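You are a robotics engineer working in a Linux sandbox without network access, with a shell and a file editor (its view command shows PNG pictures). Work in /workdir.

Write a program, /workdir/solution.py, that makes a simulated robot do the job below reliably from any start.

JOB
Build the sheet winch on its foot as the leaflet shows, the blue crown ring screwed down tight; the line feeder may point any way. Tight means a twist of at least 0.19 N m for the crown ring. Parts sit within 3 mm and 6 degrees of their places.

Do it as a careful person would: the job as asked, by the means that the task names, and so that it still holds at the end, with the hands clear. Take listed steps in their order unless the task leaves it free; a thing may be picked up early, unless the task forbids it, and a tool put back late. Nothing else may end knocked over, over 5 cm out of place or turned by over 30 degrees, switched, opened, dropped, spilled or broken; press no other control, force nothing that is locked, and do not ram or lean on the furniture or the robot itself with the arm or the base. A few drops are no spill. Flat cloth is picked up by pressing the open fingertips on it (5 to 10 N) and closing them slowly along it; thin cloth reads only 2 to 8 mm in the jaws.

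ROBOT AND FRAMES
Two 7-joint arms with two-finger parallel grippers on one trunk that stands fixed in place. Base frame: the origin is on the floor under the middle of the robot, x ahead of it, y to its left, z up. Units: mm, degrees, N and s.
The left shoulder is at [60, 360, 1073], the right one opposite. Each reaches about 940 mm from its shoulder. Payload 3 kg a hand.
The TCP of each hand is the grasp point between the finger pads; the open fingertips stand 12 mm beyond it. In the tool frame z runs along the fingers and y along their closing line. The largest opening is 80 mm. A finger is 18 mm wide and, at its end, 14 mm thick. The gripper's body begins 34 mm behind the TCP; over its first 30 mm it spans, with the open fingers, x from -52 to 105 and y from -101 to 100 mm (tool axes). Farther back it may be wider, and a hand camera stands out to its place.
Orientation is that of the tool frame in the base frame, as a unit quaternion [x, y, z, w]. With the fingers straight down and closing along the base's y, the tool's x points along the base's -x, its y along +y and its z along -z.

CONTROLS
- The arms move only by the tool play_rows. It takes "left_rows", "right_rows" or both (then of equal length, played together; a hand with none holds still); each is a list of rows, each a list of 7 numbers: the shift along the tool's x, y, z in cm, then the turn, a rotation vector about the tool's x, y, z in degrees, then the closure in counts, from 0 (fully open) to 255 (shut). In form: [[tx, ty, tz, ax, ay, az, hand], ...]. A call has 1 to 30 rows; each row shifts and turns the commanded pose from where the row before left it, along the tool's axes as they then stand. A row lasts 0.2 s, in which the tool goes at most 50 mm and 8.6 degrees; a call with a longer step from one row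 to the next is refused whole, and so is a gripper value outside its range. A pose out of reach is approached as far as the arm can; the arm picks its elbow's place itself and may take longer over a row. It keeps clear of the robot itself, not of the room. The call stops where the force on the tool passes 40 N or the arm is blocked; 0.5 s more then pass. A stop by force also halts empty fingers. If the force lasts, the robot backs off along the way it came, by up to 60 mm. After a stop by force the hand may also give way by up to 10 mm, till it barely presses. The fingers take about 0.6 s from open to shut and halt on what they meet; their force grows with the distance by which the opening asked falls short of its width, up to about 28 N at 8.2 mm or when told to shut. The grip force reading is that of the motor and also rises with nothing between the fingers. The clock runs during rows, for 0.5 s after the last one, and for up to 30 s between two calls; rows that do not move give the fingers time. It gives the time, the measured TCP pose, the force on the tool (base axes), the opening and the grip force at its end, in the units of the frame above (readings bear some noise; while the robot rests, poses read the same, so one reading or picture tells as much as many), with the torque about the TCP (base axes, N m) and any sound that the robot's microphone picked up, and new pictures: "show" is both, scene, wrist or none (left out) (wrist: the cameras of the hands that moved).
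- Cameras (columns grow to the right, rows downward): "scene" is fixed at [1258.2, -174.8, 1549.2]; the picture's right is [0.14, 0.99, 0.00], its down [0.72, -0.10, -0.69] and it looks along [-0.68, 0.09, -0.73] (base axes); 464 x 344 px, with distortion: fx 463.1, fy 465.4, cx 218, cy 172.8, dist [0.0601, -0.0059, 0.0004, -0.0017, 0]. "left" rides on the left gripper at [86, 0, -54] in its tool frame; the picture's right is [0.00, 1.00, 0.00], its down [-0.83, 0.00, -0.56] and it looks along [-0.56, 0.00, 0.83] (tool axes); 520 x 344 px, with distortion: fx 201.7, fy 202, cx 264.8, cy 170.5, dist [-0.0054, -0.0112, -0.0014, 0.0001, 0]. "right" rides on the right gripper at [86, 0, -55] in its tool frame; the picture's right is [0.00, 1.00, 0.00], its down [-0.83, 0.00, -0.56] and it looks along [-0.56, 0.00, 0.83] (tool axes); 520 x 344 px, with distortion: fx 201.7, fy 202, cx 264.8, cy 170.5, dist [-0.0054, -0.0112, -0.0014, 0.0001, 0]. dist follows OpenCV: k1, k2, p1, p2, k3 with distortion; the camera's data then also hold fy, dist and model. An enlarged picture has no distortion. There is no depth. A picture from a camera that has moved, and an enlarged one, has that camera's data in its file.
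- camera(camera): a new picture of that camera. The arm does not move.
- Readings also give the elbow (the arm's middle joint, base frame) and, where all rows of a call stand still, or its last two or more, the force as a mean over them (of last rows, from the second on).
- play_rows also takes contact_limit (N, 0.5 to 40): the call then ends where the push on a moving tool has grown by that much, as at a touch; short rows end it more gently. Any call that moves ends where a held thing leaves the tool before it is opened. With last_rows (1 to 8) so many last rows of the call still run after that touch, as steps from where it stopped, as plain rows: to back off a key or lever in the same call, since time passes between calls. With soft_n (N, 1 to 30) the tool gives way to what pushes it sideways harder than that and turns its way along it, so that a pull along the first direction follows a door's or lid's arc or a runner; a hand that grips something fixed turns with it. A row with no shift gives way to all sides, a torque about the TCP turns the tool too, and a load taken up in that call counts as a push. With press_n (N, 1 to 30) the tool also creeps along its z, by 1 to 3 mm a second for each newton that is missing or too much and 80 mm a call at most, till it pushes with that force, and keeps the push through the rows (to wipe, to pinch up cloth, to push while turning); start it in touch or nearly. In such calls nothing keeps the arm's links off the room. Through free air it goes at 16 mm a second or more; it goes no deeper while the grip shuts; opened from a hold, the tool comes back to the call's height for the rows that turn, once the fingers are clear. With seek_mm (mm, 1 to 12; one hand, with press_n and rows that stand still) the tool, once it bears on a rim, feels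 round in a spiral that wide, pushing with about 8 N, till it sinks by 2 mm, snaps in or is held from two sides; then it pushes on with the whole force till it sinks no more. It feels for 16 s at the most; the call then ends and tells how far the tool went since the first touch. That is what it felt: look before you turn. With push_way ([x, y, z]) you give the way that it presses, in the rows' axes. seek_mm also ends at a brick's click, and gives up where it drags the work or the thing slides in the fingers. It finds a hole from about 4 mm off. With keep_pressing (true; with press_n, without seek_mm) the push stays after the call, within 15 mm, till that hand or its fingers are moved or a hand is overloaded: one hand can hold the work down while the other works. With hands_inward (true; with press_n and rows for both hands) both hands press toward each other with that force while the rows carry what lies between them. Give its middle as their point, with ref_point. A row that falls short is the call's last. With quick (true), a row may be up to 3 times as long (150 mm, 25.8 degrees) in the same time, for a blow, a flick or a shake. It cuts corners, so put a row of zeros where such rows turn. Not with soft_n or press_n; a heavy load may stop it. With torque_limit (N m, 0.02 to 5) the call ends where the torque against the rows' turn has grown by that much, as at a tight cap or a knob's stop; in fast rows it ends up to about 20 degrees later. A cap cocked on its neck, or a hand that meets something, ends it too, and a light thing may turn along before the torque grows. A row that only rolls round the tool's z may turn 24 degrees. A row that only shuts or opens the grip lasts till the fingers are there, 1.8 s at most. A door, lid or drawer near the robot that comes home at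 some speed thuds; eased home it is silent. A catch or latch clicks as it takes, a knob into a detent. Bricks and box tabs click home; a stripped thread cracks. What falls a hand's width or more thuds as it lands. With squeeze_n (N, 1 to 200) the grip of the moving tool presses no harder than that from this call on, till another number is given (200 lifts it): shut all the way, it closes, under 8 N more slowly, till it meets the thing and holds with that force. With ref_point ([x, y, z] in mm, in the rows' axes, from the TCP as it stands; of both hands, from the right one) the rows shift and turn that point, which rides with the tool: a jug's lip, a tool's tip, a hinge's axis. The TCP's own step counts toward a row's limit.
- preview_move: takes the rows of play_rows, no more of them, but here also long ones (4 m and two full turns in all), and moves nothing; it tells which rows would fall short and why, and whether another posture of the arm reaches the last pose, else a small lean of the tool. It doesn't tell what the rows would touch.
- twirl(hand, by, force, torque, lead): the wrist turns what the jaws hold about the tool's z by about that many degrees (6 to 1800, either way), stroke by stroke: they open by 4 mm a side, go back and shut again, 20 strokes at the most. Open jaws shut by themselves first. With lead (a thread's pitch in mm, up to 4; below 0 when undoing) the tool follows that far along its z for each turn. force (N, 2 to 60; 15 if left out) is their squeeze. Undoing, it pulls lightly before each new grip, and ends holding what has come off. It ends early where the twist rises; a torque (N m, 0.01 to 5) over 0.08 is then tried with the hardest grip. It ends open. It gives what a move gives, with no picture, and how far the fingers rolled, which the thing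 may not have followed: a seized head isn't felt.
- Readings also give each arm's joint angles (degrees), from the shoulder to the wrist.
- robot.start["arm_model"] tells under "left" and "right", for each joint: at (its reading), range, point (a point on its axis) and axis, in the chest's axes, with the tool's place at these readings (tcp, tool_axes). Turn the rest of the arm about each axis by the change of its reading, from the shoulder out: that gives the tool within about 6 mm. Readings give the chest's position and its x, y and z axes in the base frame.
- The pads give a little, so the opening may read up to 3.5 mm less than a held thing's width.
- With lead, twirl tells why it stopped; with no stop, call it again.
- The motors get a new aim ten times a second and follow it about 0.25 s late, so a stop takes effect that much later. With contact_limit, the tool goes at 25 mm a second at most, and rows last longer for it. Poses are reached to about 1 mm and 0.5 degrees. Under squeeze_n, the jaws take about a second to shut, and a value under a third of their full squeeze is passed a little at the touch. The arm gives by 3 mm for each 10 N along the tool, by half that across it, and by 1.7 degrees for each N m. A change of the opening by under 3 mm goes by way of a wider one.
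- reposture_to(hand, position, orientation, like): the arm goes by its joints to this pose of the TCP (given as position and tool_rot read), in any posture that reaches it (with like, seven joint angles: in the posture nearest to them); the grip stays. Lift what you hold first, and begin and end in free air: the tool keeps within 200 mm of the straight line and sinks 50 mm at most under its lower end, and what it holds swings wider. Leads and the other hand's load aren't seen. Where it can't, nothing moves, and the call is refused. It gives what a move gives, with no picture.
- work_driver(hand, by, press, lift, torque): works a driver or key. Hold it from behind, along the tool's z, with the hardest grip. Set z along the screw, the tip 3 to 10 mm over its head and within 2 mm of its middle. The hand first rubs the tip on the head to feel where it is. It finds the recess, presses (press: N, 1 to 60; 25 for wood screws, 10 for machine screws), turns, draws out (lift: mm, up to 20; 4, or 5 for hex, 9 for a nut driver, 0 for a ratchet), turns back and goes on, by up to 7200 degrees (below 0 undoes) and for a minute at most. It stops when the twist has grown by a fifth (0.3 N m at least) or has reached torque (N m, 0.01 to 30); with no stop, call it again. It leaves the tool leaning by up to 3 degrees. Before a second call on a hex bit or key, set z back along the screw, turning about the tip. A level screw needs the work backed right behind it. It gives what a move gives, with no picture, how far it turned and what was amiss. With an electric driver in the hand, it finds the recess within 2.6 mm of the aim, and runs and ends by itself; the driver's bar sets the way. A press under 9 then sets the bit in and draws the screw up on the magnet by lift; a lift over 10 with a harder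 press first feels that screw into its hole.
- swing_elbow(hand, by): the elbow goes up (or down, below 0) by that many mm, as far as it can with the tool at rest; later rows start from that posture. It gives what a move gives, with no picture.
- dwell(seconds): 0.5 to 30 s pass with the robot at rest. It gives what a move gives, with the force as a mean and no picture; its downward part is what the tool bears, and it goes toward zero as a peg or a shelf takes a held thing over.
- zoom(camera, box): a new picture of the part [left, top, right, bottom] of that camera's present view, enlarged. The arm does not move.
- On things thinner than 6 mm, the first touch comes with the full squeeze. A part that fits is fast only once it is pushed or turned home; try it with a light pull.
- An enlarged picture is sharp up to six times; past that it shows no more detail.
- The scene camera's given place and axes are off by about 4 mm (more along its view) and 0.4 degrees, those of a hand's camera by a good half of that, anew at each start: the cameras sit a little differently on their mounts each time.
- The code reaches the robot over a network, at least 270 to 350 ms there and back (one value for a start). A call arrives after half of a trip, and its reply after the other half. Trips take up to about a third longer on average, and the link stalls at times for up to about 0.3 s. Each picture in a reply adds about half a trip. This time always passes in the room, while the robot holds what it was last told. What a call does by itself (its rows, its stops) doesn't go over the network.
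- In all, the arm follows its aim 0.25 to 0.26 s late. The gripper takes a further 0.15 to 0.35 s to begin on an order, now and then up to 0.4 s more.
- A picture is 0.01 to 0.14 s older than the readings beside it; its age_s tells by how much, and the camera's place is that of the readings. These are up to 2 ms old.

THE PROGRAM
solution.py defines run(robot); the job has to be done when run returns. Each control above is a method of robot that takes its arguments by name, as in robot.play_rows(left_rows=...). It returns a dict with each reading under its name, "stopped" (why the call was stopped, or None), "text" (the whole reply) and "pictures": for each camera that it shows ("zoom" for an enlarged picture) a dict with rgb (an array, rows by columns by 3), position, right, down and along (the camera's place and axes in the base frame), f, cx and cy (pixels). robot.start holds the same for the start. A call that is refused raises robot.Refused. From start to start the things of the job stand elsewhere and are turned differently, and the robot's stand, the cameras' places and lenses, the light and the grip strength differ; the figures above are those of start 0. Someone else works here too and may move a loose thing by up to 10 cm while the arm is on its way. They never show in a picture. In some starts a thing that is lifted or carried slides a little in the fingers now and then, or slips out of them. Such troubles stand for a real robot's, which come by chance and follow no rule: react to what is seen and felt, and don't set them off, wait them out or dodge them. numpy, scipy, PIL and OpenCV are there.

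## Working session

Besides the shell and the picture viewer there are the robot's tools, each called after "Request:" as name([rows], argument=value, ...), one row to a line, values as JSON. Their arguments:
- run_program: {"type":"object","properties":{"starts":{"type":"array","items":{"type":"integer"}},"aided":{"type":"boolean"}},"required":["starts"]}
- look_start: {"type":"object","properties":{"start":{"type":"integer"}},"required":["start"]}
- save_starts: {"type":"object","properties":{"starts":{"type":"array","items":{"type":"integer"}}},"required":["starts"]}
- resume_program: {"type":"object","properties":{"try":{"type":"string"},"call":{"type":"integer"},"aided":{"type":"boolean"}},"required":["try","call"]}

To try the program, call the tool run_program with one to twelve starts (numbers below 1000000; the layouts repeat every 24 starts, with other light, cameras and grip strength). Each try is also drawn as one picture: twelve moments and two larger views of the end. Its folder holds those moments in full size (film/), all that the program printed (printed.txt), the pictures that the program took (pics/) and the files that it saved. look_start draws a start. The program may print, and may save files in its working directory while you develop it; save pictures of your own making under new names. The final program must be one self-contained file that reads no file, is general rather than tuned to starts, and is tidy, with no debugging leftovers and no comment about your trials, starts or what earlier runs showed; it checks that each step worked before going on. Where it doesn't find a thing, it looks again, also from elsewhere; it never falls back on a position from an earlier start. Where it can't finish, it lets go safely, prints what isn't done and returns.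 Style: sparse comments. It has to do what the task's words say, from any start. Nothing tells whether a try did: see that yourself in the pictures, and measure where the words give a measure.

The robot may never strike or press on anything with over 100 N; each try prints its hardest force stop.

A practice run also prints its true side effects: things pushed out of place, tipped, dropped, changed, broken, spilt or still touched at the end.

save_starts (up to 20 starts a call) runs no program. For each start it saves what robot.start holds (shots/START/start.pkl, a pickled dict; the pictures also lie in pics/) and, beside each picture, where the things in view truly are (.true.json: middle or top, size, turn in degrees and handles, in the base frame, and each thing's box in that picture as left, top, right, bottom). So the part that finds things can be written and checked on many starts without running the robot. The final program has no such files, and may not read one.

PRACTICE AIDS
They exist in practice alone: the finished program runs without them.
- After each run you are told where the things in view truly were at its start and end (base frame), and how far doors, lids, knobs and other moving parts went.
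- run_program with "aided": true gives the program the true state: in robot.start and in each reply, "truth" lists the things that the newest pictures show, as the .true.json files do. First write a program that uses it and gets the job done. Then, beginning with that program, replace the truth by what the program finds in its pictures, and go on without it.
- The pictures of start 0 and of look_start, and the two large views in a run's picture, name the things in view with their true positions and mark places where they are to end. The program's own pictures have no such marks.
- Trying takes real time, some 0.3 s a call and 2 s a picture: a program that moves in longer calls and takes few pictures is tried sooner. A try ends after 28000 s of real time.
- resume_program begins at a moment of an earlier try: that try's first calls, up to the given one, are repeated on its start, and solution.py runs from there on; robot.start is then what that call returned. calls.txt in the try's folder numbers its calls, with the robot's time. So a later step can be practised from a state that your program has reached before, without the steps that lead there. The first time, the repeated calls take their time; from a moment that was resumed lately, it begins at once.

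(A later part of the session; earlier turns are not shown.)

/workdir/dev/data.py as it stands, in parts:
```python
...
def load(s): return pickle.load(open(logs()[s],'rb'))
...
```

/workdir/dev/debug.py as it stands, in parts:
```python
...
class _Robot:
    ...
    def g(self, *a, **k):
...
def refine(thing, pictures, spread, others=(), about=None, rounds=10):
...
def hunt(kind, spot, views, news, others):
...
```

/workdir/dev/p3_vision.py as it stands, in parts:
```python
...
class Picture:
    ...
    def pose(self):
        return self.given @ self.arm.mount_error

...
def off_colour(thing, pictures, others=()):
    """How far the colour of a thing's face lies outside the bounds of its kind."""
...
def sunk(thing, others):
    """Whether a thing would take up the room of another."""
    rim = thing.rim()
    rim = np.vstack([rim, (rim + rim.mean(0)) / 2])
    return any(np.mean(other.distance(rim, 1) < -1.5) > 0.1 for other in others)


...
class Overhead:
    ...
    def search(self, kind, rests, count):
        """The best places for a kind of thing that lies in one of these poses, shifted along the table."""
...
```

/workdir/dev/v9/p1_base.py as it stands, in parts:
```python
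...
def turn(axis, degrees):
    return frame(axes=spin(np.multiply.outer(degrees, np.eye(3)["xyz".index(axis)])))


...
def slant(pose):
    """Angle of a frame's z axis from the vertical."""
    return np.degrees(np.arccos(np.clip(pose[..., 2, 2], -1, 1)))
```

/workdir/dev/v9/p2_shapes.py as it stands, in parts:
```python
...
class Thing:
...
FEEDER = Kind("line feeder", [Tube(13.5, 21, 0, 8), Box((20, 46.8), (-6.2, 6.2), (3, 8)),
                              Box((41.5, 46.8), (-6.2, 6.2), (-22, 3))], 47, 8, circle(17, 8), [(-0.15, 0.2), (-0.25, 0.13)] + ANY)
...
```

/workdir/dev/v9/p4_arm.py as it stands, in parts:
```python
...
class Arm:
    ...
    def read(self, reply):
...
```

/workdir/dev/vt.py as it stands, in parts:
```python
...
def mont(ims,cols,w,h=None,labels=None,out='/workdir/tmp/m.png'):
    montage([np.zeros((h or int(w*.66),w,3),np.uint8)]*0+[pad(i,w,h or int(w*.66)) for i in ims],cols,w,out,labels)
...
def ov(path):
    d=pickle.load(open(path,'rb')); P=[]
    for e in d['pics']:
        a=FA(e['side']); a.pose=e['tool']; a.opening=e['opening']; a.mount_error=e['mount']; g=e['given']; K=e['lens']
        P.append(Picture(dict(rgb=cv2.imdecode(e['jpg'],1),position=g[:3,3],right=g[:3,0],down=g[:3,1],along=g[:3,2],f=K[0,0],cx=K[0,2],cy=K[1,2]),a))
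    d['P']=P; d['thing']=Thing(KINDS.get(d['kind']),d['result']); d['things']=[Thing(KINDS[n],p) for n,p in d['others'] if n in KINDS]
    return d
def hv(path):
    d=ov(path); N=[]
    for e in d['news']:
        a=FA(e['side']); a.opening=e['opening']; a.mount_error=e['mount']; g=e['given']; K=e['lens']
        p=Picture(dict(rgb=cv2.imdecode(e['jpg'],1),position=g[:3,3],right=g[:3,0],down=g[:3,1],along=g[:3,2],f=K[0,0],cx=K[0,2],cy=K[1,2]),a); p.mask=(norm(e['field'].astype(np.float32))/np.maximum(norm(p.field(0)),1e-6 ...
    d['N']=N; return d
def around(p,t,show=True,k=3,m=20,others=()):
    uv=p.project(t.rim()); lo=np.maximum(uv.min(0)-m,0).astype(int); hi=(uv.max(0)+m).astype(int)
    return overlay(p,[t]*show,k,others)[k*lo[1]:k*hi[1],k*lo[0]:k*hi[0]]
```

```bash
cd /workdir; cat dev/lg.sh; for s in 20 44; do echo == $s; grep -E "hunt|study|take|!!|plan_aside|look_in_hand|set_down" runs/033_start$s/log.txt | awk '$1<420' | cut -c1-210; done
```

```text
#!/bin/bash
# lg.sh run [pattern] [width] [from_t] [to_t]: compact log
grep -E "^ *[0-9.]+ #" /workdir/runs/$1/log.txt | awk -v a=${4:-0} -v b=${5:-99999} '$1>=a && $1<=b' | grep -E "${2:-.}" | sed -E 's/ +/ /g; s/\[ /[/g; s/ #[0-9]+ / /; s/\.[0-9]//' | cut -c1-${3:-200}
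== 20
  90.2 #62     > study line feeder@[538.5 170.2 741.7] tilt8 m0.24, 0.28 
 111.7 #69     < study () cpu1
 127.1 #75      hunt ov004 line feeder [680.9  98.1 737. ] -> None None cpu6 truth: feed[686, 80, 754] t90
 150.1 #83      hunt ov005 line feeder [266.9 116.1 737. ] -> None None cpu4 truth: feed[686, 80, 754] t90
 168.2 #89      hunt ov006 line feeder [266.9   2.1 737. ] -> None None cpu4 truth: feed[686, 80, 754] t90
 226.3 #126     hunt ov007 line feeder [680.9  98.1 737. ] -> line feeder@[696.1  70.8 757.8] tilt91 m0.63 [685.   83.9 757.8] cpu6 truth: feed[686, 80, 754] t90
 226.3 #126     > study line feeder@[696.1  70.8 757.8] tilt91 m0.63, 0.30 
 245.8 #132     < study (line feeder@[696.   70.9 757.9] tilt90 m0.44) cpu1
 245.8 #132     > plan_aside line feeder@[696.   70.9 757.9] tilt90 m0.44, False 
 245.8 #132     < plan_aside (pick(right w8 play10 [702.6  65.5 775.3][112.  -0. -23.] c14), [447.8 -23.1 771.8][100.   0. -90.]) cpu0
 245.8 #132     > take line feeder@[696.   70.9 757.9] tilt90 m0.44, pick(right w8 play10 [702.6  65.5 775.3][112.  -0. -23.] c14) 
 255.9 #136      !! take Trouble('the line feeder is not where it was') truth: feed[671, 105, 755] t171
 257.8 #137    > study line feeder@[696.   70.9 757.9] tilt90 m0.44, 0.35 
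 273.2 #145    < study () cpu1
 325.7 #182     hunt ov015 line feeder [638.9 116.1 737. ] -> None None cpu8 truth: feed[671, 105, 755] t171
 347.8 #188     hunt ov016 line feeder [674.9  86.1 737. ] -> line feeder@[683.9 101.1 748.8] tilt171 m0.64 [670.6 101.7 753.5] cpu6 truth: feed[671, 105, 755] t171
 347.8 #188     > plan_aside line feeder@[683.9 101.1 748.8] tilt171 m0.64, False 
 347.8 #188     < plan_aside (pick(left w42 play10 [686.5  99.8 757.9][179.   8. -25.] c18), [455.6 -27.6 771.8][ 20.   0. -90.]) cpu1
 347.8 #188     > take line feeder@[683.9 101.1 748.8] tilt171 m0.64, pick(left w42 play10 [686.5  99.8 757.9][179.   8. -25.] c18) 
 379.3 #200      > look_in_hand left 
 379.3 #201      < look_in_hand 1.81 cpu0
 379.3 #201     > set_down left, [455.3 -28.3 771.8][ 10.   0. -90.] 
 386.1 #205     > study line feeder@[455.3 -28.3 771.8] tilt90 m0.00 
 400.7 #213     < study (line feeder@[455.3 -29.2 772. ] tilt90 m0.47) cpu1
 400.7 #213   > take gear pin@[402.7 199.4 725. ] tilt0 m0.47, pick(left w10 play10 [402.7 193.3 752.4][-90.   0.  20.] c3) 
== 44
  82.5 #62     > study line feeder@[539.  173.5 737.9] tilt7 m0.24, 0.28 
 106.1 #69     < study () cpu1
 121.0 #75      hunt ov004 line feeder [681.5  92.9 737. ] -> line feeder@[696.5  70.6 757.9] tilt90 m0.62 [685.5  83.9 757.9] cpu6 truth: feed[686, 80, 754] t90
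 121.0 #75      > study line feeder@[696.5  70.6 757.9] tilt90 m0.62, 0.30 
 139.4 #81      < study (line feeder@[696.5  70.7 758. ] tilt90 m0.46) cpu1
 139.4 #81      > plan_aside line feeder@[696.5  70.7 758. ] tilt90 m0.46, False 
 139.4 #81      < plan_aside (pick(right w8 play10 [702.6  65.7 775.8][111.   0. -21.] c20), [448.3 -36.1 771.8][-100.   -0.  -90.]) cpu0
 139.4 #81      > take line feeder@[696.5  70.7 758. ] tilt90 m0.46, pick(right w8 play10 [702.6  65.7 775.8][111.   0. -21.] c20) 
 172.0 #94       > look_in_hand right 
 172.0 #95       < look_in_hand 34.96 cpu0
 172.0 #95       !! hover Trouble('the line feeder cannot reach its place as it is held') truth: feed[456, -29, 774] t91
 178.8 #99     > look_in_hand right 
 178.8 #100    < look_in_hand 0.38 cpu0
 178.8 #100    > set_down right, [423.6 -44.2 767.2][-90. -36. -93.] 
 184.4 #103    > study line feeder@[696.5  70.7 758. ] tilt90 m0.46, 0.35 
 197.6 #111    < study () cpu1
 249.0 #148     hunt ov024 line feeder [423.5 -45.1 737. ] -> None None cpu5 truth: feed[398, -34, 742] t90
 267.7 #154     hunt ov025 line feeder [387.5 -51.1 737. ] -> line feeder@[383.9 -40.7 746. ] tilt90 m0.62 [397.2 -36.4 746. ] cpu5 truth: feed[398, -34, 742] t90
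 267.7 #154   > take gear pin@[402.5 200.1 725. ] tilt0 m0.50, pick(left w10 play10 [402.5 193.9 752.4][-90.   0.  20.] c3) 
 298.8 #166     > look_in_hand left 
 298.8 #167     < look_in_hand 0.87 cpu0
 312.9 #176   > take gear pin@[523.  -65.2 725. ] tilt0 m0.55, pick(right w10 play10 [524.3 -59.2 752.4][78.  0. 20.] c3) 
 342.1 #189     > look_in_hand right 
 342.1 #190     < look_in_hand 0.78 cpu0
 356.2 #199   > take gear@[420.6  49.9 725. ] tilt0 m0.70, pick(left w37 play10 [426.7  49.9 741.9][ 0.  0. 20.] c2) 
 388.0 #212     > look_in_hand left 
 388.0 #213     < look_in_hand 0.90 cpu0
 403.1 #222   > take gear@[313.3  44.6 725. ] tilt0 m0.66, pick(right w37 play10 [318.9  42.1 741.9][-24.   0.  20.] c2) 
```

```bash
cd /workdir; for s in 2 3 7 68; do echo == $s; grep -E "FAULT|shove|!!|STOP" runs/033_start$s/log.txt | head -14 | cut -c1-330; done
```

```text
== 2
 131.7 #77    FAULT roller cage 0.2 [476.6  -8.9 800. ]
 143.4 #80    · play_ r {'contact_limit': 10} p [476.3, -9.2, 856.3] F [0.4, -0.2, 0.9] o 38.6 STOP stopped in row 4 (right hand): the force stopped in row 4 (right hand): the force on the tool changed by as much as was asked; the commanded pose now lies on the row's line, as far along as the tool got
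 143.4 #80    !! advance Trouble("the right arm stopped: stopped in row 4 (right hand): the force on the tool changed by as much as was asked; the commanded pose now lies on the row's line, as far along as the tool got") truth: cage[467, -9, 855] t70 feed[339, -107, 730] t20
 156.1 #87      · play_ r {'contact_limit': 3} p [448.5, -20.0, 744.9] F [0.1, -0.6, 0.1] o 38.6 STOP stopped in row 4 (right hand): the force stopped in row 4 (right hand): the force on the tool changed by as much as was asked; the commanded pose now lies on the row's line, as far along as the tool got
 226.6 #134  > shove roller cage@[447.2 -19.5 725. ] tilt0 m0.61 
 276.1 #142  < shove None cpu26
 423.2 #221   !! advance Trouble('the roller cage does not sit in its place') truth: feed[339, -107, 730] t20
 719.9 #380     · play_ r {'contact_limit': 8} p [605.3, 54.1, 808.5] F [5.4, 2.7, -2.8] o 38.7 STOP stopped in row 4 (right hand): the force stopped in row 4 (right hand): the force on the tool changed by as much as was asked; the commanded pose now lies on the row's line, as far along as the tool got
 734.1 #385     · play_ r {'contact_limit': 8} p [606.4, 54.7, 815.4] F [-2.7, -3.9, 0.3] o 39.0 STOP stopped in row 30 (right hand): the forc stopped in row 30 (right hand): the force on the tool changed by as much as was asked; the commanded pose now lies on the row's line, as far along as the tool got
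 745.1 #390     · play_ r {'contact_limit': 8} p [606.6, 54.7, 859.4] F [0.1, -0.7, 0.2] o 39.0 STOP stopped in row 16 (right hand): the forc stopped in row 16 (right hand): the force on the tool changed by as much as was asked; the commanded pose now lies on the row's line, as far along as the tool got
 747.3 #391    !! insert Trouble('the roller cage does not go into its place') truth: cage[610, 50, 903] t1 feed[339, -107, 730] t20
 759.0 #398     · play_ r {'contact_limit': 3} p [445.5, -16.2, 744.7] F [0.3, -0.4, -0.9] o 39.0 STOP stopped in row 5 (right hand): the force stopped in row 5 (right hand): the force on the tool changed by as much as was asked; the commanded pose now lies on the row's line, as far along as the tool got
1060.4 #561     · play_ l {'contact_limit': 8} p [603.9, 49.6, 809.2] F [0.8, 0.5, 0.8] o 38.6 STOP stopped in row 4 (left hand): the force  stopped in row 4 (left hand): the force on the tool changed by as much as was asked; the commanded pose now lies on the row's line, as far along as the tool got
1072.8 #569     · play_ l {'contact_limit': 8} p [605.1, 48.4, 891.6] F [0.1, 0.4, -0.6] o 38.6 STOP stopped in row 4 (left hand): the force  stopped in row 4 (left hand): the force on the tool changed by as much as was asked; the commanded pose now lies on the row's line, as far along as the tool got
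== 3
 142.3 #85    FAULT tailing jaw 0.2 [765.1   2.1 790. ]
 150.7 #90    !! advance Trouble('injected drop') truth: feed[440, 96, 730] t20
 227.3 #142  > shove tailing jaw@[764.3   1.5 725. ] tilt0 m0.96 
 271.2 #149  < shove None cpu11
 456.9 #233   !! advance Trouble('the tailing jaw does not sit in its place') truth: feed[440, 96, 730] t20
 759.2 #375   !! advance Lost('the tailing jaw is not in sight') truth: feed[440, 96, 730] t20
1059.8 #518   !! advance Lost('the tailing jaw is not in sight') truth: feed[440, 96, 730] t20
== 7
 136.4 #79    FAULT drive shaft 0.0 [598.2  -9.7 920. ]
 139.3 #81    · play_ r {} p [597.9, -11.3, 975.6] F [-0.3, 0.0, -0.4] o 0.1 STOP stopped in row 1 (right hand): the held  heard: thud, thud | stopped in row 1 (right hand): the held thing left the tool; the commanded pose is now the measured one
 139.3 #81    !! advance Trouble('the right arm stopped: stopped in row 1 (right hand): the held thing left the tool; the commanded pose is now the measured one') truth: feed[379, 77, 730] t20 shaf[634, -120, 9] t89
 575.1 #237   !! advance Lost('the drive shaft is not in sight') truth: feed[379, 77, 730] t20 shaf[634, -120, 9] t89
 999.8 #392   !! advance Lost('the drive shaft is not in sight') truth: feed[379, 77, 730] t20 shaf[634, -120, 9] t89
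1403.8 #547   !! advance Lost('the drive shaft is not in sight') truth: feed[379, 77, 730] t20 shaf[634, -120, 9] t89
== 68
 207.4 #109      · play_ r {'contact_limit': 4} p [438.8, -19.6, 791.9] F [0.2, -0.1, 0.9] o 8.8 STOP stopped in row 4 (right hand): the force stopped in row 4 (right hand): the force on the tool changed by as much as was asked; the commanded pose now lies on the row's line, as far along as the tool got
 266.1 #139     · play_ r {'contact_limit': 8} p [568.0, 46.3, 768.9] F [-0.9, 1.3, 0.3] o 8.9 STOP stopped in row 8 (right hand): the force stopped in row 8 (right hand): the force on the tool changed by as much as was asked; the commanded pose now lies on the row's line, as far along as the tool got
 308.7 #162     · play_ r {'contact_limit': 8} p [651.6, 45.5, 776.0] F [0.0, -0.7, -0.2] o 8.7 STOP stopped in row 5 (right hand): the force stopped in row 5 (right hand): the force on the tool changed by as much as was asked; the commanded pose now lies on the row's line, as far along as the tool got
 311.6 #163     · play_ r {'press_n': 9, 'seek_mm': 4, 'push_way': [-0.36217083288331, -0.027005404281022577, 0.9317204494633722]} p [651.1, 45.4, 767.8] F [-0.5, 0.5, 1.4] o 8.7 STOP stopped in row 3 (right hand): it sank a the right tool went since the first touch: [-0.6, -0.3, -8.1] | stopped in row 3 (right hand): it sank an
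 360.1 #186     · play_ l {'contact_limit': 8} p [567.5, 44.6, 765.8] F [-0.4, -1.3, 0.2] o 36.5 STOP stopped in row 9 (left hand): the force  stopped in row 9 (left hand): the force on the tool changed by as much as was asked; the commanded pose now lies on the row's line, as far along as the tool got
 408.1 #209     · play_ r {'contact_limit': 8} p [653.0, 45.9, 763.7] F [0.6, 0.5, -0.8] o 36.8 STOP stopped in row 10 (right hand): the forc stopped in row 10 (right hand): the force on the tool changed by as much as was asked; the commanded pose now lies on the row's line, as far along as the tool got
 481.1 #252    FAULT low
 485.9 #255    !! insert Trouble('injected low drop') truth: feed[451, -33, 759] t90
 554.7 #302     · repos l {'hand': 'left', 'position': [612.0072302334586, 50.62941423250102, 924.9560854014973], 'orientation': [-0.10681272088226161, 0.9906822093923103, -0.008213916933787323, -0.08409717129549313], 'like': [27.779614203675006, 27.798805232653923, 0.0, 100.42375340321558, 7.141708903117503, 59.48097436341948, 
 554.7 #302     !! hover Trouble('the left arm stopped: stopped (left hand): the held thing left the tool; the commanded pose is now the measured one') truth: spac[636, 229, 743] t58 feed[451, -33, 759] t90
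 728.3 #392     · play_ r {} p [540.1, 174.0, 924.4] F [0.3, 0.5, 0.4] o 0.2 STOP stopped in row 1 (right hand): the held  stopped in row 1 (right hand): the held thing left the tool; the commanded pose is now the measured one
 728.3 #392     !! hover Trouble('the right arm stopped: stopped in row 1 (right hand): the held thing left the tool; the commanded pose is now the measured one') truth: feed[451, -33, 759] t90
 879.9 #478     · play_ l {'contact_limit': 8} p [613.7, 55.3, 819.7] F [0.3, 0.2, -3.7] o 56.4 STOP stopped in row 19 (left hand): the force stopped in row 19 (left hand): the force on the tool changed by as much as was asked; the commanded pose now lies on the row's line, as far along as the tool got
 920.3 #500    FAULT low
```

```bash
cd /workdir; bash dev/lg.sh 033_start2 "shove|creep|study|hunt|!!" 170 220 400 | head -24; echo; bash dev/lg.sh 033_start3 "shove|creep|study|hunt|!!|STOP" 170 220 420 | head -24; cat > dev/t57.py <<'EOF'
import pickle,glob,sys,re
d='/workdir/runs/%s/'%sys.argv[1]; last={}
T={re.search(r'ov(\d+)',l).group(1):l.split()[0] for l in open(d+'log.txt') if re.search(r'(~|hunt) ov\d+',l)}
for f in sorted(glob.glob(d+'ov*.pkl')):
    for t in pickle.load(open(f,'rb'))['truth']:
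        if any(k in t['name'] for k in sys.argv[2:]):
            v=(t['centre'],t['yaw'],t['tilt'])
            if last.get(t['name'])!=v: print(T.get(f[-7:-4]),t['name'],v); last[t['name']]=v
EOF
python dev/t57.py 033_start3 drum block jaw | head -20
```

```text
 226 > shove roller cage@[447.2 -19.5 725. ] tilt0 m0.61 
 270 creep to [447.2 -58.7 744.1] err [0.9 -1.5 1.5] [-0.1 -0.1 -0.2] lag [0.5 -0.6 1.2] F [1. 1.3 0.1]
 272 creep to [447.2 -58.7 740.1] err [-0.6 0.1 -0.8] [-0.2 0.1 0.5] lag [-0.1 -0.5 0.4] F [1.1 -0.2 -0.1]
 274 creep to [446.5 -33.5 739.2] err [-0.1 -0.4 -0.4] [0.1 -0.1 -0.1] lag [-0.2 -0.9 -0. ] F [0. -0.2 -0.5]
 276 < shove None cpu26
 294 > study roller cage@[447.2 -19.5 725. ] tilt0 m0.61, 0.35 
 304 < study () cpu0
 360 hunt ov019 roller cage [448.6 14.1 737. ] -> roller cage@[446.2 -2.8 725. ] tilt0 m0.87 [446.2 -2.8 736. ] cpu5 truth: feed[339, -107, 730] t20
 377 creep to [359.7 -22.3 765. ] err [1.7 -2.2 2.1] [0. -0.4 0.1] lag [0.2 0. 0.3] F [0.6 -0.1 -0.5]
 379 creep to [359.7 -22.3 750.6] err [0.6 -1.1 0.2] [0.1 0.3 -0.3] lag [0.8 -1.1 0.5] F [0.5 -0.6 0.4]
 380 creep to [359.7 -22.3 745.6] err [-0.3 1.4 -0.9] [-0.3 -0. 0.2] lag [0.5 0.3 -0.4] F [-0.1 0.3 0.7]
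 391 creep to [604.1 49.8 902.7] err [0.8 0.6 -1.1] [-0.1 -0. -0. ] lag [0.1 0.1 -0.6] F [0.8 0.3 -0.9]
 393 creep to [604.1 49.8 896.7] err [0.5 0.8 0.1] [0.2 0.4 0. ] lag [0.5 0.9 -0.4] F [0.3 0.1 -0.9]

 227 hunt ov014 tailing jaw [748.7 -39.7 737. ] -> tailing jaw@[764.3 1.5 725. ] tilt0 m0.96 [764.3 1.5 738.4] cpu12 truth: feed[440, 96, 730] t20
 227 > shove tailing jaw@[764.3 1.5 725. ] tilt0 m0.96 
 263 creep to [785.7 53.2 743. ] err [0.3 0.2 1.2] [-0.1 0.1 -0.3] lag [0. 0.2 0.1] F [-0.8 0.2 0.4]
 265 creep to [785.7 53.2 739. ] err [-0.3 -0.2 0.4] [0.4 -0.2 0.1] lag [-0.2 0. 0.5] F [-1. 0.7 -1.1]
 269 creep to [752.9 -25.5 739.4] err [0.1 0.9 -1.5] [0.1 0.1 0.1] lag [-0.1 0.9 -1. ] F [0.6 0.1 -0.1]
 271 < shove None cpu11
 291 > study tailing jaw@[764.3 1.5 725. ] tilt0 m0.96, 0.35 
 302 < study () cpu1
 355 hunt ov021 tailing jaw [862.7 62.3 737. ] -> None None cpu12 truth: feed[440, 96, 730] t20
 355 hunt ov022 drum [862.7 62.3 737. ] -> drum@[864.2 133.3 725. ] tilt0 m0.97 [864.2 133.3 765. ] cpu28 truth: feed[440, 96, 730] t20
 396 hunt ov023 tailing jaw [742.7 -69.7 737. ] -> tailing jaw@[736.3 -68.4 725. ] tilt0 m0.89 [736.3 -68.4 738.4] cpu13 truth: feed[440, 96, 730] t20
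 417 creep to [736.1 -68.3 770.5] err [-0.5 -0. -0.6] [-0. 0.1 0.3] lag [0.2 0. -0.1] F [0.6 0.2 -0.5]
 418 creep to [736.1 -68.3 761.5] err [-0.4 -0.3 -0.4] [-0. -0.4 0.3] lag [-0.2 -0.3 -0.5] F [-0.6 0.7 -0.1]
 420 creep to [736.1 -68.3 756.5] err [-0.5 0.1 0.3] [0.1 0. -0.1] lag [-0.7 -0.2 -0.3] F [0. 0.2 -0.7]
103.1 winch drum ([805.0, 143.0, 765.0], -114.0, 0)
103.1 tailing jaw ([804.0, -11.0, 739.0], -10.0, 0)
103.1 winch parts block ([623.0, -130.0, 748.0], 9.0, 0)
157.6 tailing jaw ([764.0, 1.0, 739.0], -10.0, 0)
279.3 winch drum ([864.0, 133.0, 765.0], -120.0, 0)
279.3 tailing jaw ([736.0, -69.0, 739.0], -13.0, 0)
279.3 winch parts block ([621.0, -141.0, 748.0], 4.0, 0)
428.4 tailing jaw ([610.0, 50.0, 905.0], -15.0, 0)
443.7 tailing jaw ([610.0, 50.0, 780.0], -12.0, 0)
```

```bash
cd /workdir; bash dev/lg.sh 033_start44 "." 190 139 186 | grep -v "^[0-9]* creep"; echo; bash dev/lg.sh 033_start44 "feeder|look_in|!!|FAULT" 190 800 1130; echo; bash dev/lg.sh 033_start68 "feeder|look_in|!!|FAULT" 190 80 230
```

```text
 139 < views (Picture, Picture, Picture) cpu0
 139 ~ ov005 line feeder@[696.5 70.5 758.1] tilt90 m0.42 moved [-0. -0.1 0.2]
 139 ~ ov006 line feeder@[704. 73.4 757.9] tilt90 m0.36 moved [-0.1 -0. 0.2]
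 139 ~ ov007 line feeder@[696.5 70.7 758. ] tilt90 m0.46 moved [-0.1 0.1 0.2]
 139 < study (line feeder@[696.5 70.7 758. ] tilt90 m0.46) cpu1
 139 < find_feeder None cpu8
 139 < survey None cpu21
 139 rss 261
 139 seen leaf(617,230 t0 m61) bloc(575,-123 t0 m57) hous(984,10 t0 m41) shaf(586,-123 t0 m57) drum(820,40 t0 m51) jaw(896,-130 t0 m56) ring(793,-102 t0 m65) spac(637,176 t0 m65) ring(446,12
 139 < recover None cpu21
 139 > advance 
 139 > make_way line feeder@[696.5 70.7 758. ] tilt90 m0.46 {'wanted': False}
 139 > set_aside line feeder@[696.5 70.7 758. ] tilt90 m0.46, False 
 139 > plan_aside line feeder@[696.5 70.7 758. ] tilt90 m0.46, False 
 139 < plan_aside (pick(right w8 play10 [702.6 65.7 775.8][111. 0. -21.] c20), [448.3 -36.1 771.8][-100. -0. -90.]) cpu0
 139 > take line feeder@[696.5 70.7 758. ] tilt90 m0.46, pick(right w8 play10 [702.6 65.7 775.8][111. 0. -21.] c20) 
 147 fingers 18 -> 17.8 [359.9 -349.6 1289.7][0. 0. -0.] F [-0. -0.2 -0. ]
 155 ~ ov008 line feeder@[698.9 67.5 757.8] tilt90 m0.48 moved [2.4 -3.2 -0.2]
 157 creep to [705.4 61.3 796.1] err [-0.7 -0.2 0.2] [-0.2 0. 0.2] lag [-0.7 -0.1 0.1] F [0.1 -0.1 -0.3]
 159 creep to [705.5 61.3 780. ] err [0.2 -0.4 -0.9] [0.3 -0.2 -0.2] lag [-0.4 -0.5 -0.8] F [-0.4 0.5 -0.5]
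 160 creep to [705.5 61.3 775. ] err [0.4 0.5 1. ] [-0.2 0. 0.2] lag [-0. -0. 0.2] F [-0.5 0.4 0. ]
 162 fingers 0 -> 9.0 [705.7 61.7 775.9][111. 0. -25.] F [-0.1 -0. 0.1]
 163 > hover right, Goal 
 172 > look_in_hand right 
 172 ~ ov009 line feeder@[449.8 -36.2 789.5] tilt90 m0.30 moved [0.8 -0.3 -0.2]
 172 ~ ov010 line feeder@[453.9 -36.6 791.9] tilt88 m0.46 moved [-5. -0.7 4.4]
 172 ~ ov011 line feeder@[453.6 -35.5 793.1] tilt93 m0.45 moved [-2.7 0.5 5.7]
 172 ~ ov012 line feeder@[454.7 -36.4 790.8] tilt89 m0.43 moved [1. -0.5 3.1]
 172 ~ ov013 line feeder@[454.1 -36.3 789.4] tilt90 m0.45 moved [2.8 -0.4 0.8]
 172 ~ ov014 line feeder@[454.8 -36.3 792.3] tilt89 m0.43 moved [5.8 -0.3 2.6]
 172 ~ ov015 line feeder@[453.8 -35.6 793.9] tilt92 m0.38 moved [6.9 0.3 2.6]
 172 ~ ov016 line feeder@[450. -36.4 795.2] tilt89 m0.26 moved [4.8 -0.4 2. ]
 172 ~ ov017 line feeder@[450.3 -36.4 794.5] tilt89 m0.24 moved [6.5 -0.4 -0.8]
 172 ~ ov018 line feeder@[450. -36.3 798.4] tilt89 m0.21 moved [7.1 -0.3 0.7]
 172 < look_in_hand 34.96 cpu0
 172 !! hover Trouble('the line feeder cannot reach its place as it is held') truth: feed[456, -29, 774] t91
 172 > recover 
 172 > free_hand 
 178 > look_in_hand right 
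 178 ~ ov019 line feeder@[423.6 -44.3 797. ] tilt88 m0.50 moved [-0. -0.2 -0.1]
 178 ~ ov020 line feeder@[423.7 -44.4 796.9] tilt88 m0.50 moved [0. -0.2 -0.2]
 178 < look_in_hand 0.38 cpu0
 178 > set_down right, [423.6 -44.2 767.2][-90. -36. -93.] 
 181 · play_ r {'contact_limit': 4} p [429.3, -48.8, 792.3] F [0.7, -0.3, 0.3] o 9.0 STOP stopped in row 6 (right hand): the force stopped in row 6 (right hand): the force on the tool change
 181 creep to [429.1 -47.3 787.9] err [-0.1 -0.7 4.4] [0.1 0.1 -0. ] lag [0. 0. 0.] F [0.7 -0.3 0.3]
 182 fingers 19.0 -> 18.9 [429. -48. 792.2][0. 0. 30.] F [0.1 -0. -0. ]
 184 > survey 
 184 > study line feeder@[696.5 70.7 758. ] tilt90 m0.46, 0.35 
 184 > views line feeder@[696.5 70.7 758. ] tilt90 m0.46 

 803 > study line feeder@[373. 54.7 771.8] tilt90 m0.00 
 803 > views line feeder@[373. 54.7 771.8] tilt90 m0.00 
 820 ~ ov074 line feeder@[372.5 54.5 771.7] tilt90 m0.06 moved [-0.5 -0.2 -0.1]
 820 ~ ov075 line feeder@[377. 57.6 767.8] tilt81 m0.13 moved [1.1 0.6 0.5]
 820 ~ ov076 line feeder@[380.7 50.5 769.1] tilt99 m0.14 moved [0.9 0.5 0.5]
 820 !! set_aside Trouble('the line feeder is not where it was set down') truth: feed[387, 79, 742] t90
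 822 > study line feeder@[609.5 50.9 856. ] tilt0 m0.00, 0.35 
 822 > views line feeder@[609.5 50.9 856. ] tilt0 m0.00 
 834 ~ ov077 line feeder@[607.6 49.9 856.2] tilt6 m0.21 moved [-1.9 -1. 0.2]
 834 ~ ov078 line feeder@[609.2 49.1 846.8] tilt3 m0.36 moved [0.2 -0.2 -0.2]
 834 ~ ov079 line feeder@[609.3 49.6 854.7] tilt176 m0.33 moved [0. -0.1 -0.3]
 834 > study line feeder@[383.9 -40.7 746. ] tilt90 m0.62, 0.35 
 834 > views line feeder@[383.9 -40.7 746. ] tilt90 m0.62 
 847 ~ ov080 line feeder@[384.4 -41.6 745.5] tilt91 m0.02 moved [0.5 -0.9 -0.5]
 847 ~ ov081 line feeder@[382.2 -46. 745.1] tilt84 m0.02 moved [0.1 0.1 -0.3]
 847 ~ ov082 line feeder@[382.1 -38.1 745.9] tilt97 m0.02 moved [0.4 0.1 -0.2]
 897 hunt ov083 line feeder [405.5 80.9 737. ] -> line feeder@[400.9 81.7 746. ] tilt91 m0.69 [386.7 70.6 746. ] cpu4 truth: feed[387, 79, 742] t90
 897 > take line feeder@[400.9 81.7 746. ] tilt91 m0.69, pick(right w42 play10 [410. 73.9 751.7][-50. 19. 31.] c18) 
 913 ~ ov084 line feeder@[401.2 82.8 746.6] tilt91 m0.44 moved [0.4 1.1 0.5]
 939 > look_in_hand right 
 939 ~ ov085 line feeder@[610.8 52. 890.2] tilt0 m0.46 moved [0.8 1.2 0.1]
 939 ~ ov086 line feeder@[611. 52.4 890.4] tilt0 m0.46 moved [1. 1.6 0.2]
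 939 < look_in_hand 1.83 cpu0
 941 FAULT low
 945 !! insert Trouble('injected low drop') truth: 
 946 > study line feeder@[609.5 50.9 856. ] tilt0 m0.00, 0.35 
 946 > views line feeder@[609.5 50.9 856. ] tilt0 m0.00 
 960 ~ ov087 line feeder@[609.2 51.1 857. ] tilt1 m0.45 moved [-0.2 0.2 1. ]
 960 ~ ov088 line feeder@[609.2 51.1 857. ] tilt2 m0.56 moved [-0. 0. -0.1]
 960 ~ ov089 line feeder@[609.4 51.2 865.1] tilt179 m0.48 moved [-0. -0. 0.]
 960 < study (line feeder@[609.2 51.1 857. ] tilt2 m0.56) cpu1
 996 > count_in line feeder@[609.2 51.1 857. ] tilt2 m0.56 
1021 > look_in_hand right 
1021 < look_in_hand 2.24 cpu0
1065 > look_in_hand right 
1065 < look_in_hand 0.47 cpu0

 89 > study line feeder@[540.2 173. 737.2] tilt7 m0.24, 0.28 
 89 > views line feeder@[540.2 173. 737.2] tilt7 m0.24 
 113 ~ ov001 line feeder@[541.1 173.1 736.3] tilt9 m0.17 moved [1. 0.1 -0.9]
 113 ~ ov002 line feeder@[541.2 174.3 738.5] tilt5 m0.18 moved [0.6 0.3 0.2]
 113 ~ ov003 line feeder@[540.9 173.3 746.4] tilt174 m0.17 moved [0.1 -0.1 0.1]
 113 > study line feeder@[486.8 -143.9 734.6] tilt37 m0.24, 0.28 
 113 > views line feeder@[486.8 -143.9 734.6] tilt37 m0.24 
 129 ~ ov004 line feeder@[486.2 -142.6 733. ] tilt43 m0.12 moved [-0.6 1.3 -1.7]
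 129 ~ ov005 line feeder@[482.1 -143.2 726.7] tilt41 m0.19 moved [-0. 0.1 -0.2]
 129 ~ ov006 line feeder@[482.8 -148.4 732.6] tilt139 m0.17 moved [-0. 0.1 -0.2]
 129 > study line feeder@[647. -122.5 757.3] tilt1 m0.29, 0.28 
 129 > views line feeder@[647. -122.5 757.3] tilt1 m0.29 
 142 ~ ov007 line feeder@[646.5 -122.4 757.2] tilt1 m0.30 moved [-0.6 0.1 -0.1]
 142 ~ ov008 line feeder@[646.1 -123.1 758. ] tilt2 m0.34 moved [-0.3 -0.6 0.8]
 142 ~ ov009 line feeder@[646.3 -122.8 766. ] tilt178 m0.31 moved [-0.2 -0.5 0.8]
 142 > find_feeder list 
 158 hunt ov010 line feeder [682.2 97.3 737. ] -> line feeder@[697.1 70.1 757.9] tilt90 m0.56 [685.9 83.2 757.9] cpu6 truth: feed[686, 80, 754] t90
 158 > study line feeder@[697.1 70.1 757.9] tilt90 m0.56, 0.30 
 158 > views line feeder@[697.1 70.1 757.9] tilt90 m0.56 
 177 ~ ov011 line feeder@[697.1 70.1 758. ] tilt90 m0.44 moved [0.1 -0. 0.1]
 177 ~ ov012 line feeder@[704.6 72.9 758. ] tilt90 m0.40 moved [-0. 0.1 0. ]
 177 ~ ov013 line feeder@[697.2 70. 758. ] tilt90 m0.43 moved [-0.1 0.1 0. ]
 177 < study (line feeder@[697.1 70.1 758. ] tilt90 m0.44) cpu1
 177 < find_feeder None cpu8
 177 > make_way line feeder@[697.1 70.1 758. ] tilt90 m0.44 {'wanted': False}
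 177 > set_aside line feeder@[697.1 70.1 758. ] tilt90 m0.44, False 
 177 > plan_aside line feeder@[697.1 70.1 758. ] tilt90 m0.44, False 
 177 > take line feeder@[697.1 70.1 758. ] tilt90 m0.44, pick(right w8 play10 [703.6 64.7 775.6][112. -0. -23.] c14) 
 187 ~ ov014 line feeder@[699.8 64.2 758.6] tilt90 m0.48 moved [2.6 -5.9 0.5]
 204 > look_in_hand right 
 204 ~ ov015 line feeder@[448.1 -24.1 790.1] tilt89 m0.44 moved [-1.6 0.5 0.6]
 204 ~ ov016 line feeder@[446.9 -24. 794.4] tilt88 m0.52 moved [-2.8 0.6 4.9]
 204 < look_in_hand 6.81 cpu0
 204 > look_in_hand right 
 204 ~ ov017 line feeder@[446.7 -24.1 794.2] tilt89 m0.55 moved [-0.2 -0.1 -0.1]
 204 ~ ov018 line feeder@[446.7 -24.1 793.9] tilt89 m0.55 moved [-0.2 -0.1 -0.5]
 204 < look_in_hand 0.45 cpu0
 210 > study line feeder@[450.2 -24.5 771.8] tilt90 m0.00 
 210 > views line feeder@[450.2 -24.5 771.8] tilt90 m0.00 
 225 ~ ov019 line feeder@[451.3 -27. 772.3] tilt90 m0.46 moved [1.1 -2.5 0.5]
 225 ~ ov020 line feeder@[451.3 -27. 772.4] tilt90 m0.46 moved [0. -0.1 0.1]
 225 ~ ov021 line feeder@[451.2 -19. 772.4] tilt90 m0.38 moved [0.1 -0. 0.1]
 225 < study (line feeder@[451.3 -27. 772.3] tilt90 m0.46) cpu1
```

```bash
cd /workdir; for s in 20 44 68; do echo == $s; python dev/t57.py 033_start$s feeder | head -9; done; bash dev/lg.sh 033_start44 "take|look_in|ov|creep|fingers|set_down" 190 750 803; grep -E "^ *(24[5-9]|25[0-6])\." runs/033_start20/joints.txt | cut -c1-170; cat > dev/t58.py <<'EOF'
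exec(open('/workdir/dev/rl.py').read())
ims=[];lab=[]
for r,os_ in (('033_start44',(8,10)),('033_start68',(14,16)),):
    for o in os_:
        d=ov('/workdir/runs/%s/ov%03d.pkl'%(r,o)); p=d['P'][0]
        ims+=[around(p,Thing(FEEDER,d['start']),True,3,30),around(p,d['thing'],True,3,30)]; lab+=['%s %d start'%(r[-2:],o),'result']
d=ov('/workdir/runs/033_start20/ov004.pkl'); t=Thing(FEEDER,pickle.load(open('/workdir/tmp/f20.pkl','rb')))
ims+=[around(p,t,False,3,50) for p in d['P']]; lab+=['20 hunt']*3
mont(ims,4,390,300,lab)
EOF
python dev/t58.py
```

```text
== 20
111.7 line feeder ([686.0, 80.0, 754.0], 111.0, 90)
255.9 line feeder ([671.0, 105.0, 755.0], 161.0, 171)
379.3 line feeder ([448.0, -30.0, 776.0], -85.0, 90)
400.7 line feeder ([449.0, -30.0, 759.0], -164.0, 90)
844.3 line feeder ([618.0, 39.0, 885.0], -59.0, 0)
859.4 line feeder ([617.0, 40.0, 849.0], -59.0, 0)
== 44
106.1 line feeder ([686.0, 80.0, 754.0], 111.0, 90)
172.0 line feeder ([456.0, -29.0, 774.0], 3.0, 91)
178.8 line feeder ([425.0, -37.0, 779.0], 3.0, 91)
197.6 line feeder ([398.0, -34.0, 742.0], -4.0, 90)
797.6 line feeder ([366.0, 57.0, 772.0], -148.0, 90)
820.4 line feeder ([387.0, 79.0, 742.0], -139.0, 90)
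939.0 line feeder ([623.0, 54.0, 883.0], 12.0, 1)
960.6 line feeder ([622.0, 53.0, 849.0], 12.0, 0)
== 68
113.3 line feeder ([686.0, 80.0, 754.0], 111.0, 90)
204.4 line feeder ([449.0, -31.0, 770.0], -54.0, 91)
225.6 line feeder ([451.0, -33.0, 759.0], -102.0, 90)
1001.0 line feeder ([606.0, 64.0, 883.0], 108.0, 1)
1023.6 line feeder ([607.0, 63.0, 849.0], 104.0, 0)
 754 > look_in_hand right 
 754 ~ ov068 tailing jaw@[609.9 50.6 890.7] tilt1 m0.49 moved [0.1 -0.3 -0.2]
 754 ~ ov069 tailing jaw@[609.9 50.6 890.7] tilt1 m0.49 moved [0.1 -0.3 -0.2]
 754 < look_in_hand 0.87 cpu0
 754 < hover ([609.5 50.9 829. ][-168. 0. -180.], 0.00) cpu0
 756 creep to [606.5 50. 917.1] err [0.2 -0.2 -0.2] [0.1 -0.4 0.3] lag [0.3 0.2 -0.9] F [-0.5 -0.4 -0.6]
 757 creep to [606.5 50. 911.1] err [0. 0.1 0.7] [0.3 0.1 -0.2] lag [0.3 0.3 -0.2] F [0.3 -0.3 -0.4]
 762 creep to [606.5 50. 858.9] err [0.4 -0.4 5.2] [-0.1 0. -0.1] lag [0. 0. 0.] F [0.1 -0.3 0.4]
 764 fingers 52.6 -> 52.6 [606.8 48.6 863.9][-168. 1. 30.] F [0.1 0.8 -0.3]
 770 fingers 80 -> 80.2 [637.2 58.5 971.8][-165. -0. 4.] F [0. 0.1 -0.1]
 770 ~ ov070 tailing jaw@[610.1 50.9 829.7] tilt0 m0.55 moved [0.7 -0. 0.7]
 770 > take line feeder@[383.9 -40.7 746. ] tilt90 m0.62, pick(right w8 play10 [371.3 -44.1 760.5][177. 0. 40.] c8) 
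 775 fingers 18 -> 18.1 [637.2 58.5 971.9][-165. -0. 4.] F [0.2 0.1 0.1]
 781 ~ ov071 line feeder@[381.1 -38.4 747.1] tilt93 m0.44 moved [-2.8 2.4 1.1]
 783 creep to [369.5 -42.5 786.6] err [0.1 0.3 -0.5] [-0. -0. -0.1] lag [-0.4 0.1 -0.6] F [-0.1 -0.9 -0.1]
 785 creep to [369.5 -42.4 767.1] err [0. 0.3 0.4] [-0. -0. -0.1] lag [-0.4 0.4 -0.1] F [-0.7 -0.4 0.8]
 786 creep to [369.5 -42.4 762.1] err [0.1 0.3 -0.2] [0. -0. -0.2] lag [-0.3 0.7 -0.3] F [-0.3 0. 0.2]
 787 fingers 0 -> 8.9 [369.4 -41.9 762.1][177. 3. 36.] F [-0. 0.2 0.3]
 789 > hover right, Goal 
 797 > look_in_hand right 
 797 ~ ov072 line feeder@[373.5 55.4 789.2] tilt90 m0.36 moved [1. 1.3 0. ]
 797 ~ ov073 line feeder@[376.4 57. 788.7] tilt90 m0.42 moved [3.9 2.8 -0.5]
 797 < look_in_hand 2.43 cpu0
 797 < hover ([373. 54.7 771.8][-60. -0. -90.], 0.00) cpu0
 797 > set_down right, [373. 54.7 771.8][-60. -0. -90.] 
 799 creep to [386.4 57.6 790.1] err [-0.3 0.2 -0.3] [0.1 -0.1 -0. ] lag [-0.7 -0.2 -0.6] F [-0.3 -0.3 -1. ]
 800 creep to [386.4 57.6 778.1] err [0.2 -0.1 10.6] [0.1 -0.1 -0. ] lag [0. 0. 0.] F [0. 0.6 -0.9]
 802 fingers 18.9 -> 18.6 [386.6 57.5 788.7][-148. 0. -50.] F [-0. -0. -0.3]
 245.8 #131 r r [711.2  90.1 927.4][-165.    0.   12.] [  34.   48.    2.   71.   -7.   50. -156.] [ 295. -195. 1224.] off -4
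 249.1 #133 r p [711.1  90.2 927.3][-165.   -0.   12.] [  34.   48.    2.   71.   -7.   50. -156.] [ 295. -195. 1224.] off -5
 251.6 #134 r r [703.9  65.3 899.8][111.  -0. -23.] [ 28.  51.   2.  68.  25.  60. -95.] [ 323. -221. 1208.] off 5
 255.9 #135 r p [703.3  65.5 815.3][112.  -0. -23.] [ 27.  59.   3.  67.  25.  54. -98.] [ 339. -214. 1166.] off 4
```

View /workdir/tmp/m.png

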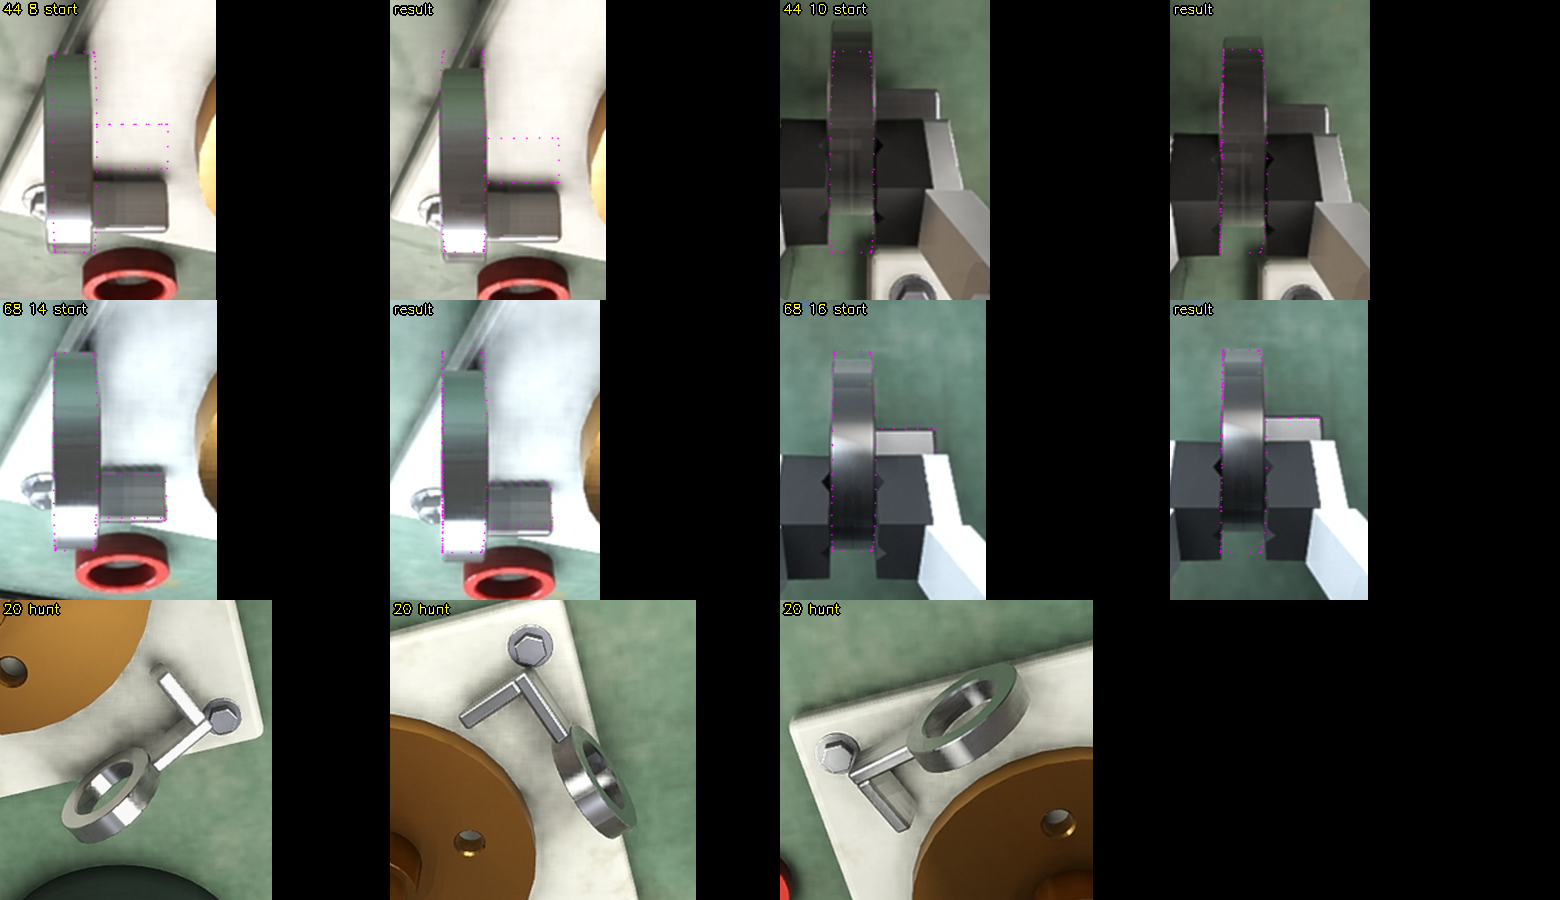

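```bash
cd /workdir; cat > dev/t59.py <<'EOF'
exec(open('/workdir/dev/rl.py').read())
ims=[]
for r,o in (('033_start44',7),('033_start68',11),('033_start20',4)):
    d=ov('/workdir/runs/%s/ov%03d.pkl'%(r,o)); P=d['P']; T=d['things']
    t=d['thing'] if o!=4 else fit_feeder(Thing(FEEDER,pickle.load(open('/workdir/tmp/f20.pkl','rb'))),P,T)
    print(r,t.place,t.pose[:3,0],'%.2f'%t.match,'col %.2f'%off_colour(t,P,T),sunk(t,T))
    print('  ',[ '%d:%.2f'%(a,refine(Thing(FEEDER,t.pose@turn('z',float(a))),P,[.3,.3,.3,0,0,0],T,rounds=4).match) for a in range(-24,25,4)])
    ims+=[around(p,t,True,3,20) for p in P]
d=hv('/workdir/runs/033_start20/ov004.pkl')
_ff=fit_feeder
def fit_feeder(g,*a):
    r=_ff(g,*a); print('   guess',g.centre,round(slant(g.pose)),'%.2f'%g.match,'->',r.place,round(slant(r.pose)),'%.2f'%r.match); return r
print(d['spot'],hunt(FEEDER,d['spot'],d['P'],d['N'],d['things']))
mont(ims,3,450,330)
EOF
python dev/t59.py
```

```text
033_start44 [696.55  70.67 757.99] [-0.27  0.73 -0.63] 0.00 col 0.00 False
   ['-24:0.49', '-20:0.48', '-16:0.49', '-12:0.47', '-8:0.48', '-4:0.47', '0:0.46', '4:0.42', '8:0.40', '12:0.41', '16:0.42', '20:0.41', '24:0.41']
033_start68 [697.14  70.06 758.04] [-0.35  0.89 -0.3 ] 0.00 col 0.03 False
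   ['-24:0.45', '-20:0.42', '-16:0.40', '-12:0.38', '-8:0.36', '-4:0.39', '0:0.44', '4:0.40', '8:0.36', '12:0.34', '16:0.34', '20:0.35', '24:0.33']
033_start20 [697.3   70.47 757.54] [-0.26  0.7  -0.66] 0.48 col 0.00 True
   ['-24:0.48', '-20:0.48', '-16:0.48', '-12:0.48', '-8:0.47', '-4:0.47', '0:0.47', '4:0.43', '8:0.41', '12:0.42', '16:0.41', '20:0.40', '24:0.42']
   guess [700.32  72.49 752.94] 90 0.11 -> [697.29  70.5  757.52] 90 0.48
   guess [700.31  77.48 746.26] 75 0.10 -> [696.19  76.11 745.96] 104 0.19
   guess [700.32  69.99 752.94] 90 0.10 -> [697.29  70.51 757.57] 90 0.49
   guess [692.82  74.99 746.26] 75 0.10 -> [688.99  71.91 741.41] 66 0.18
   guess [682.83  77.47 745.13] 60 0.09 -> [681.37  77.84 740.84] 63 0.14
   guess [700.32  72.49 752.94] 90 0.09 -> [697.28  70.51 757.55] 90 0.49
[680.92  98.09 737.  ] None
```

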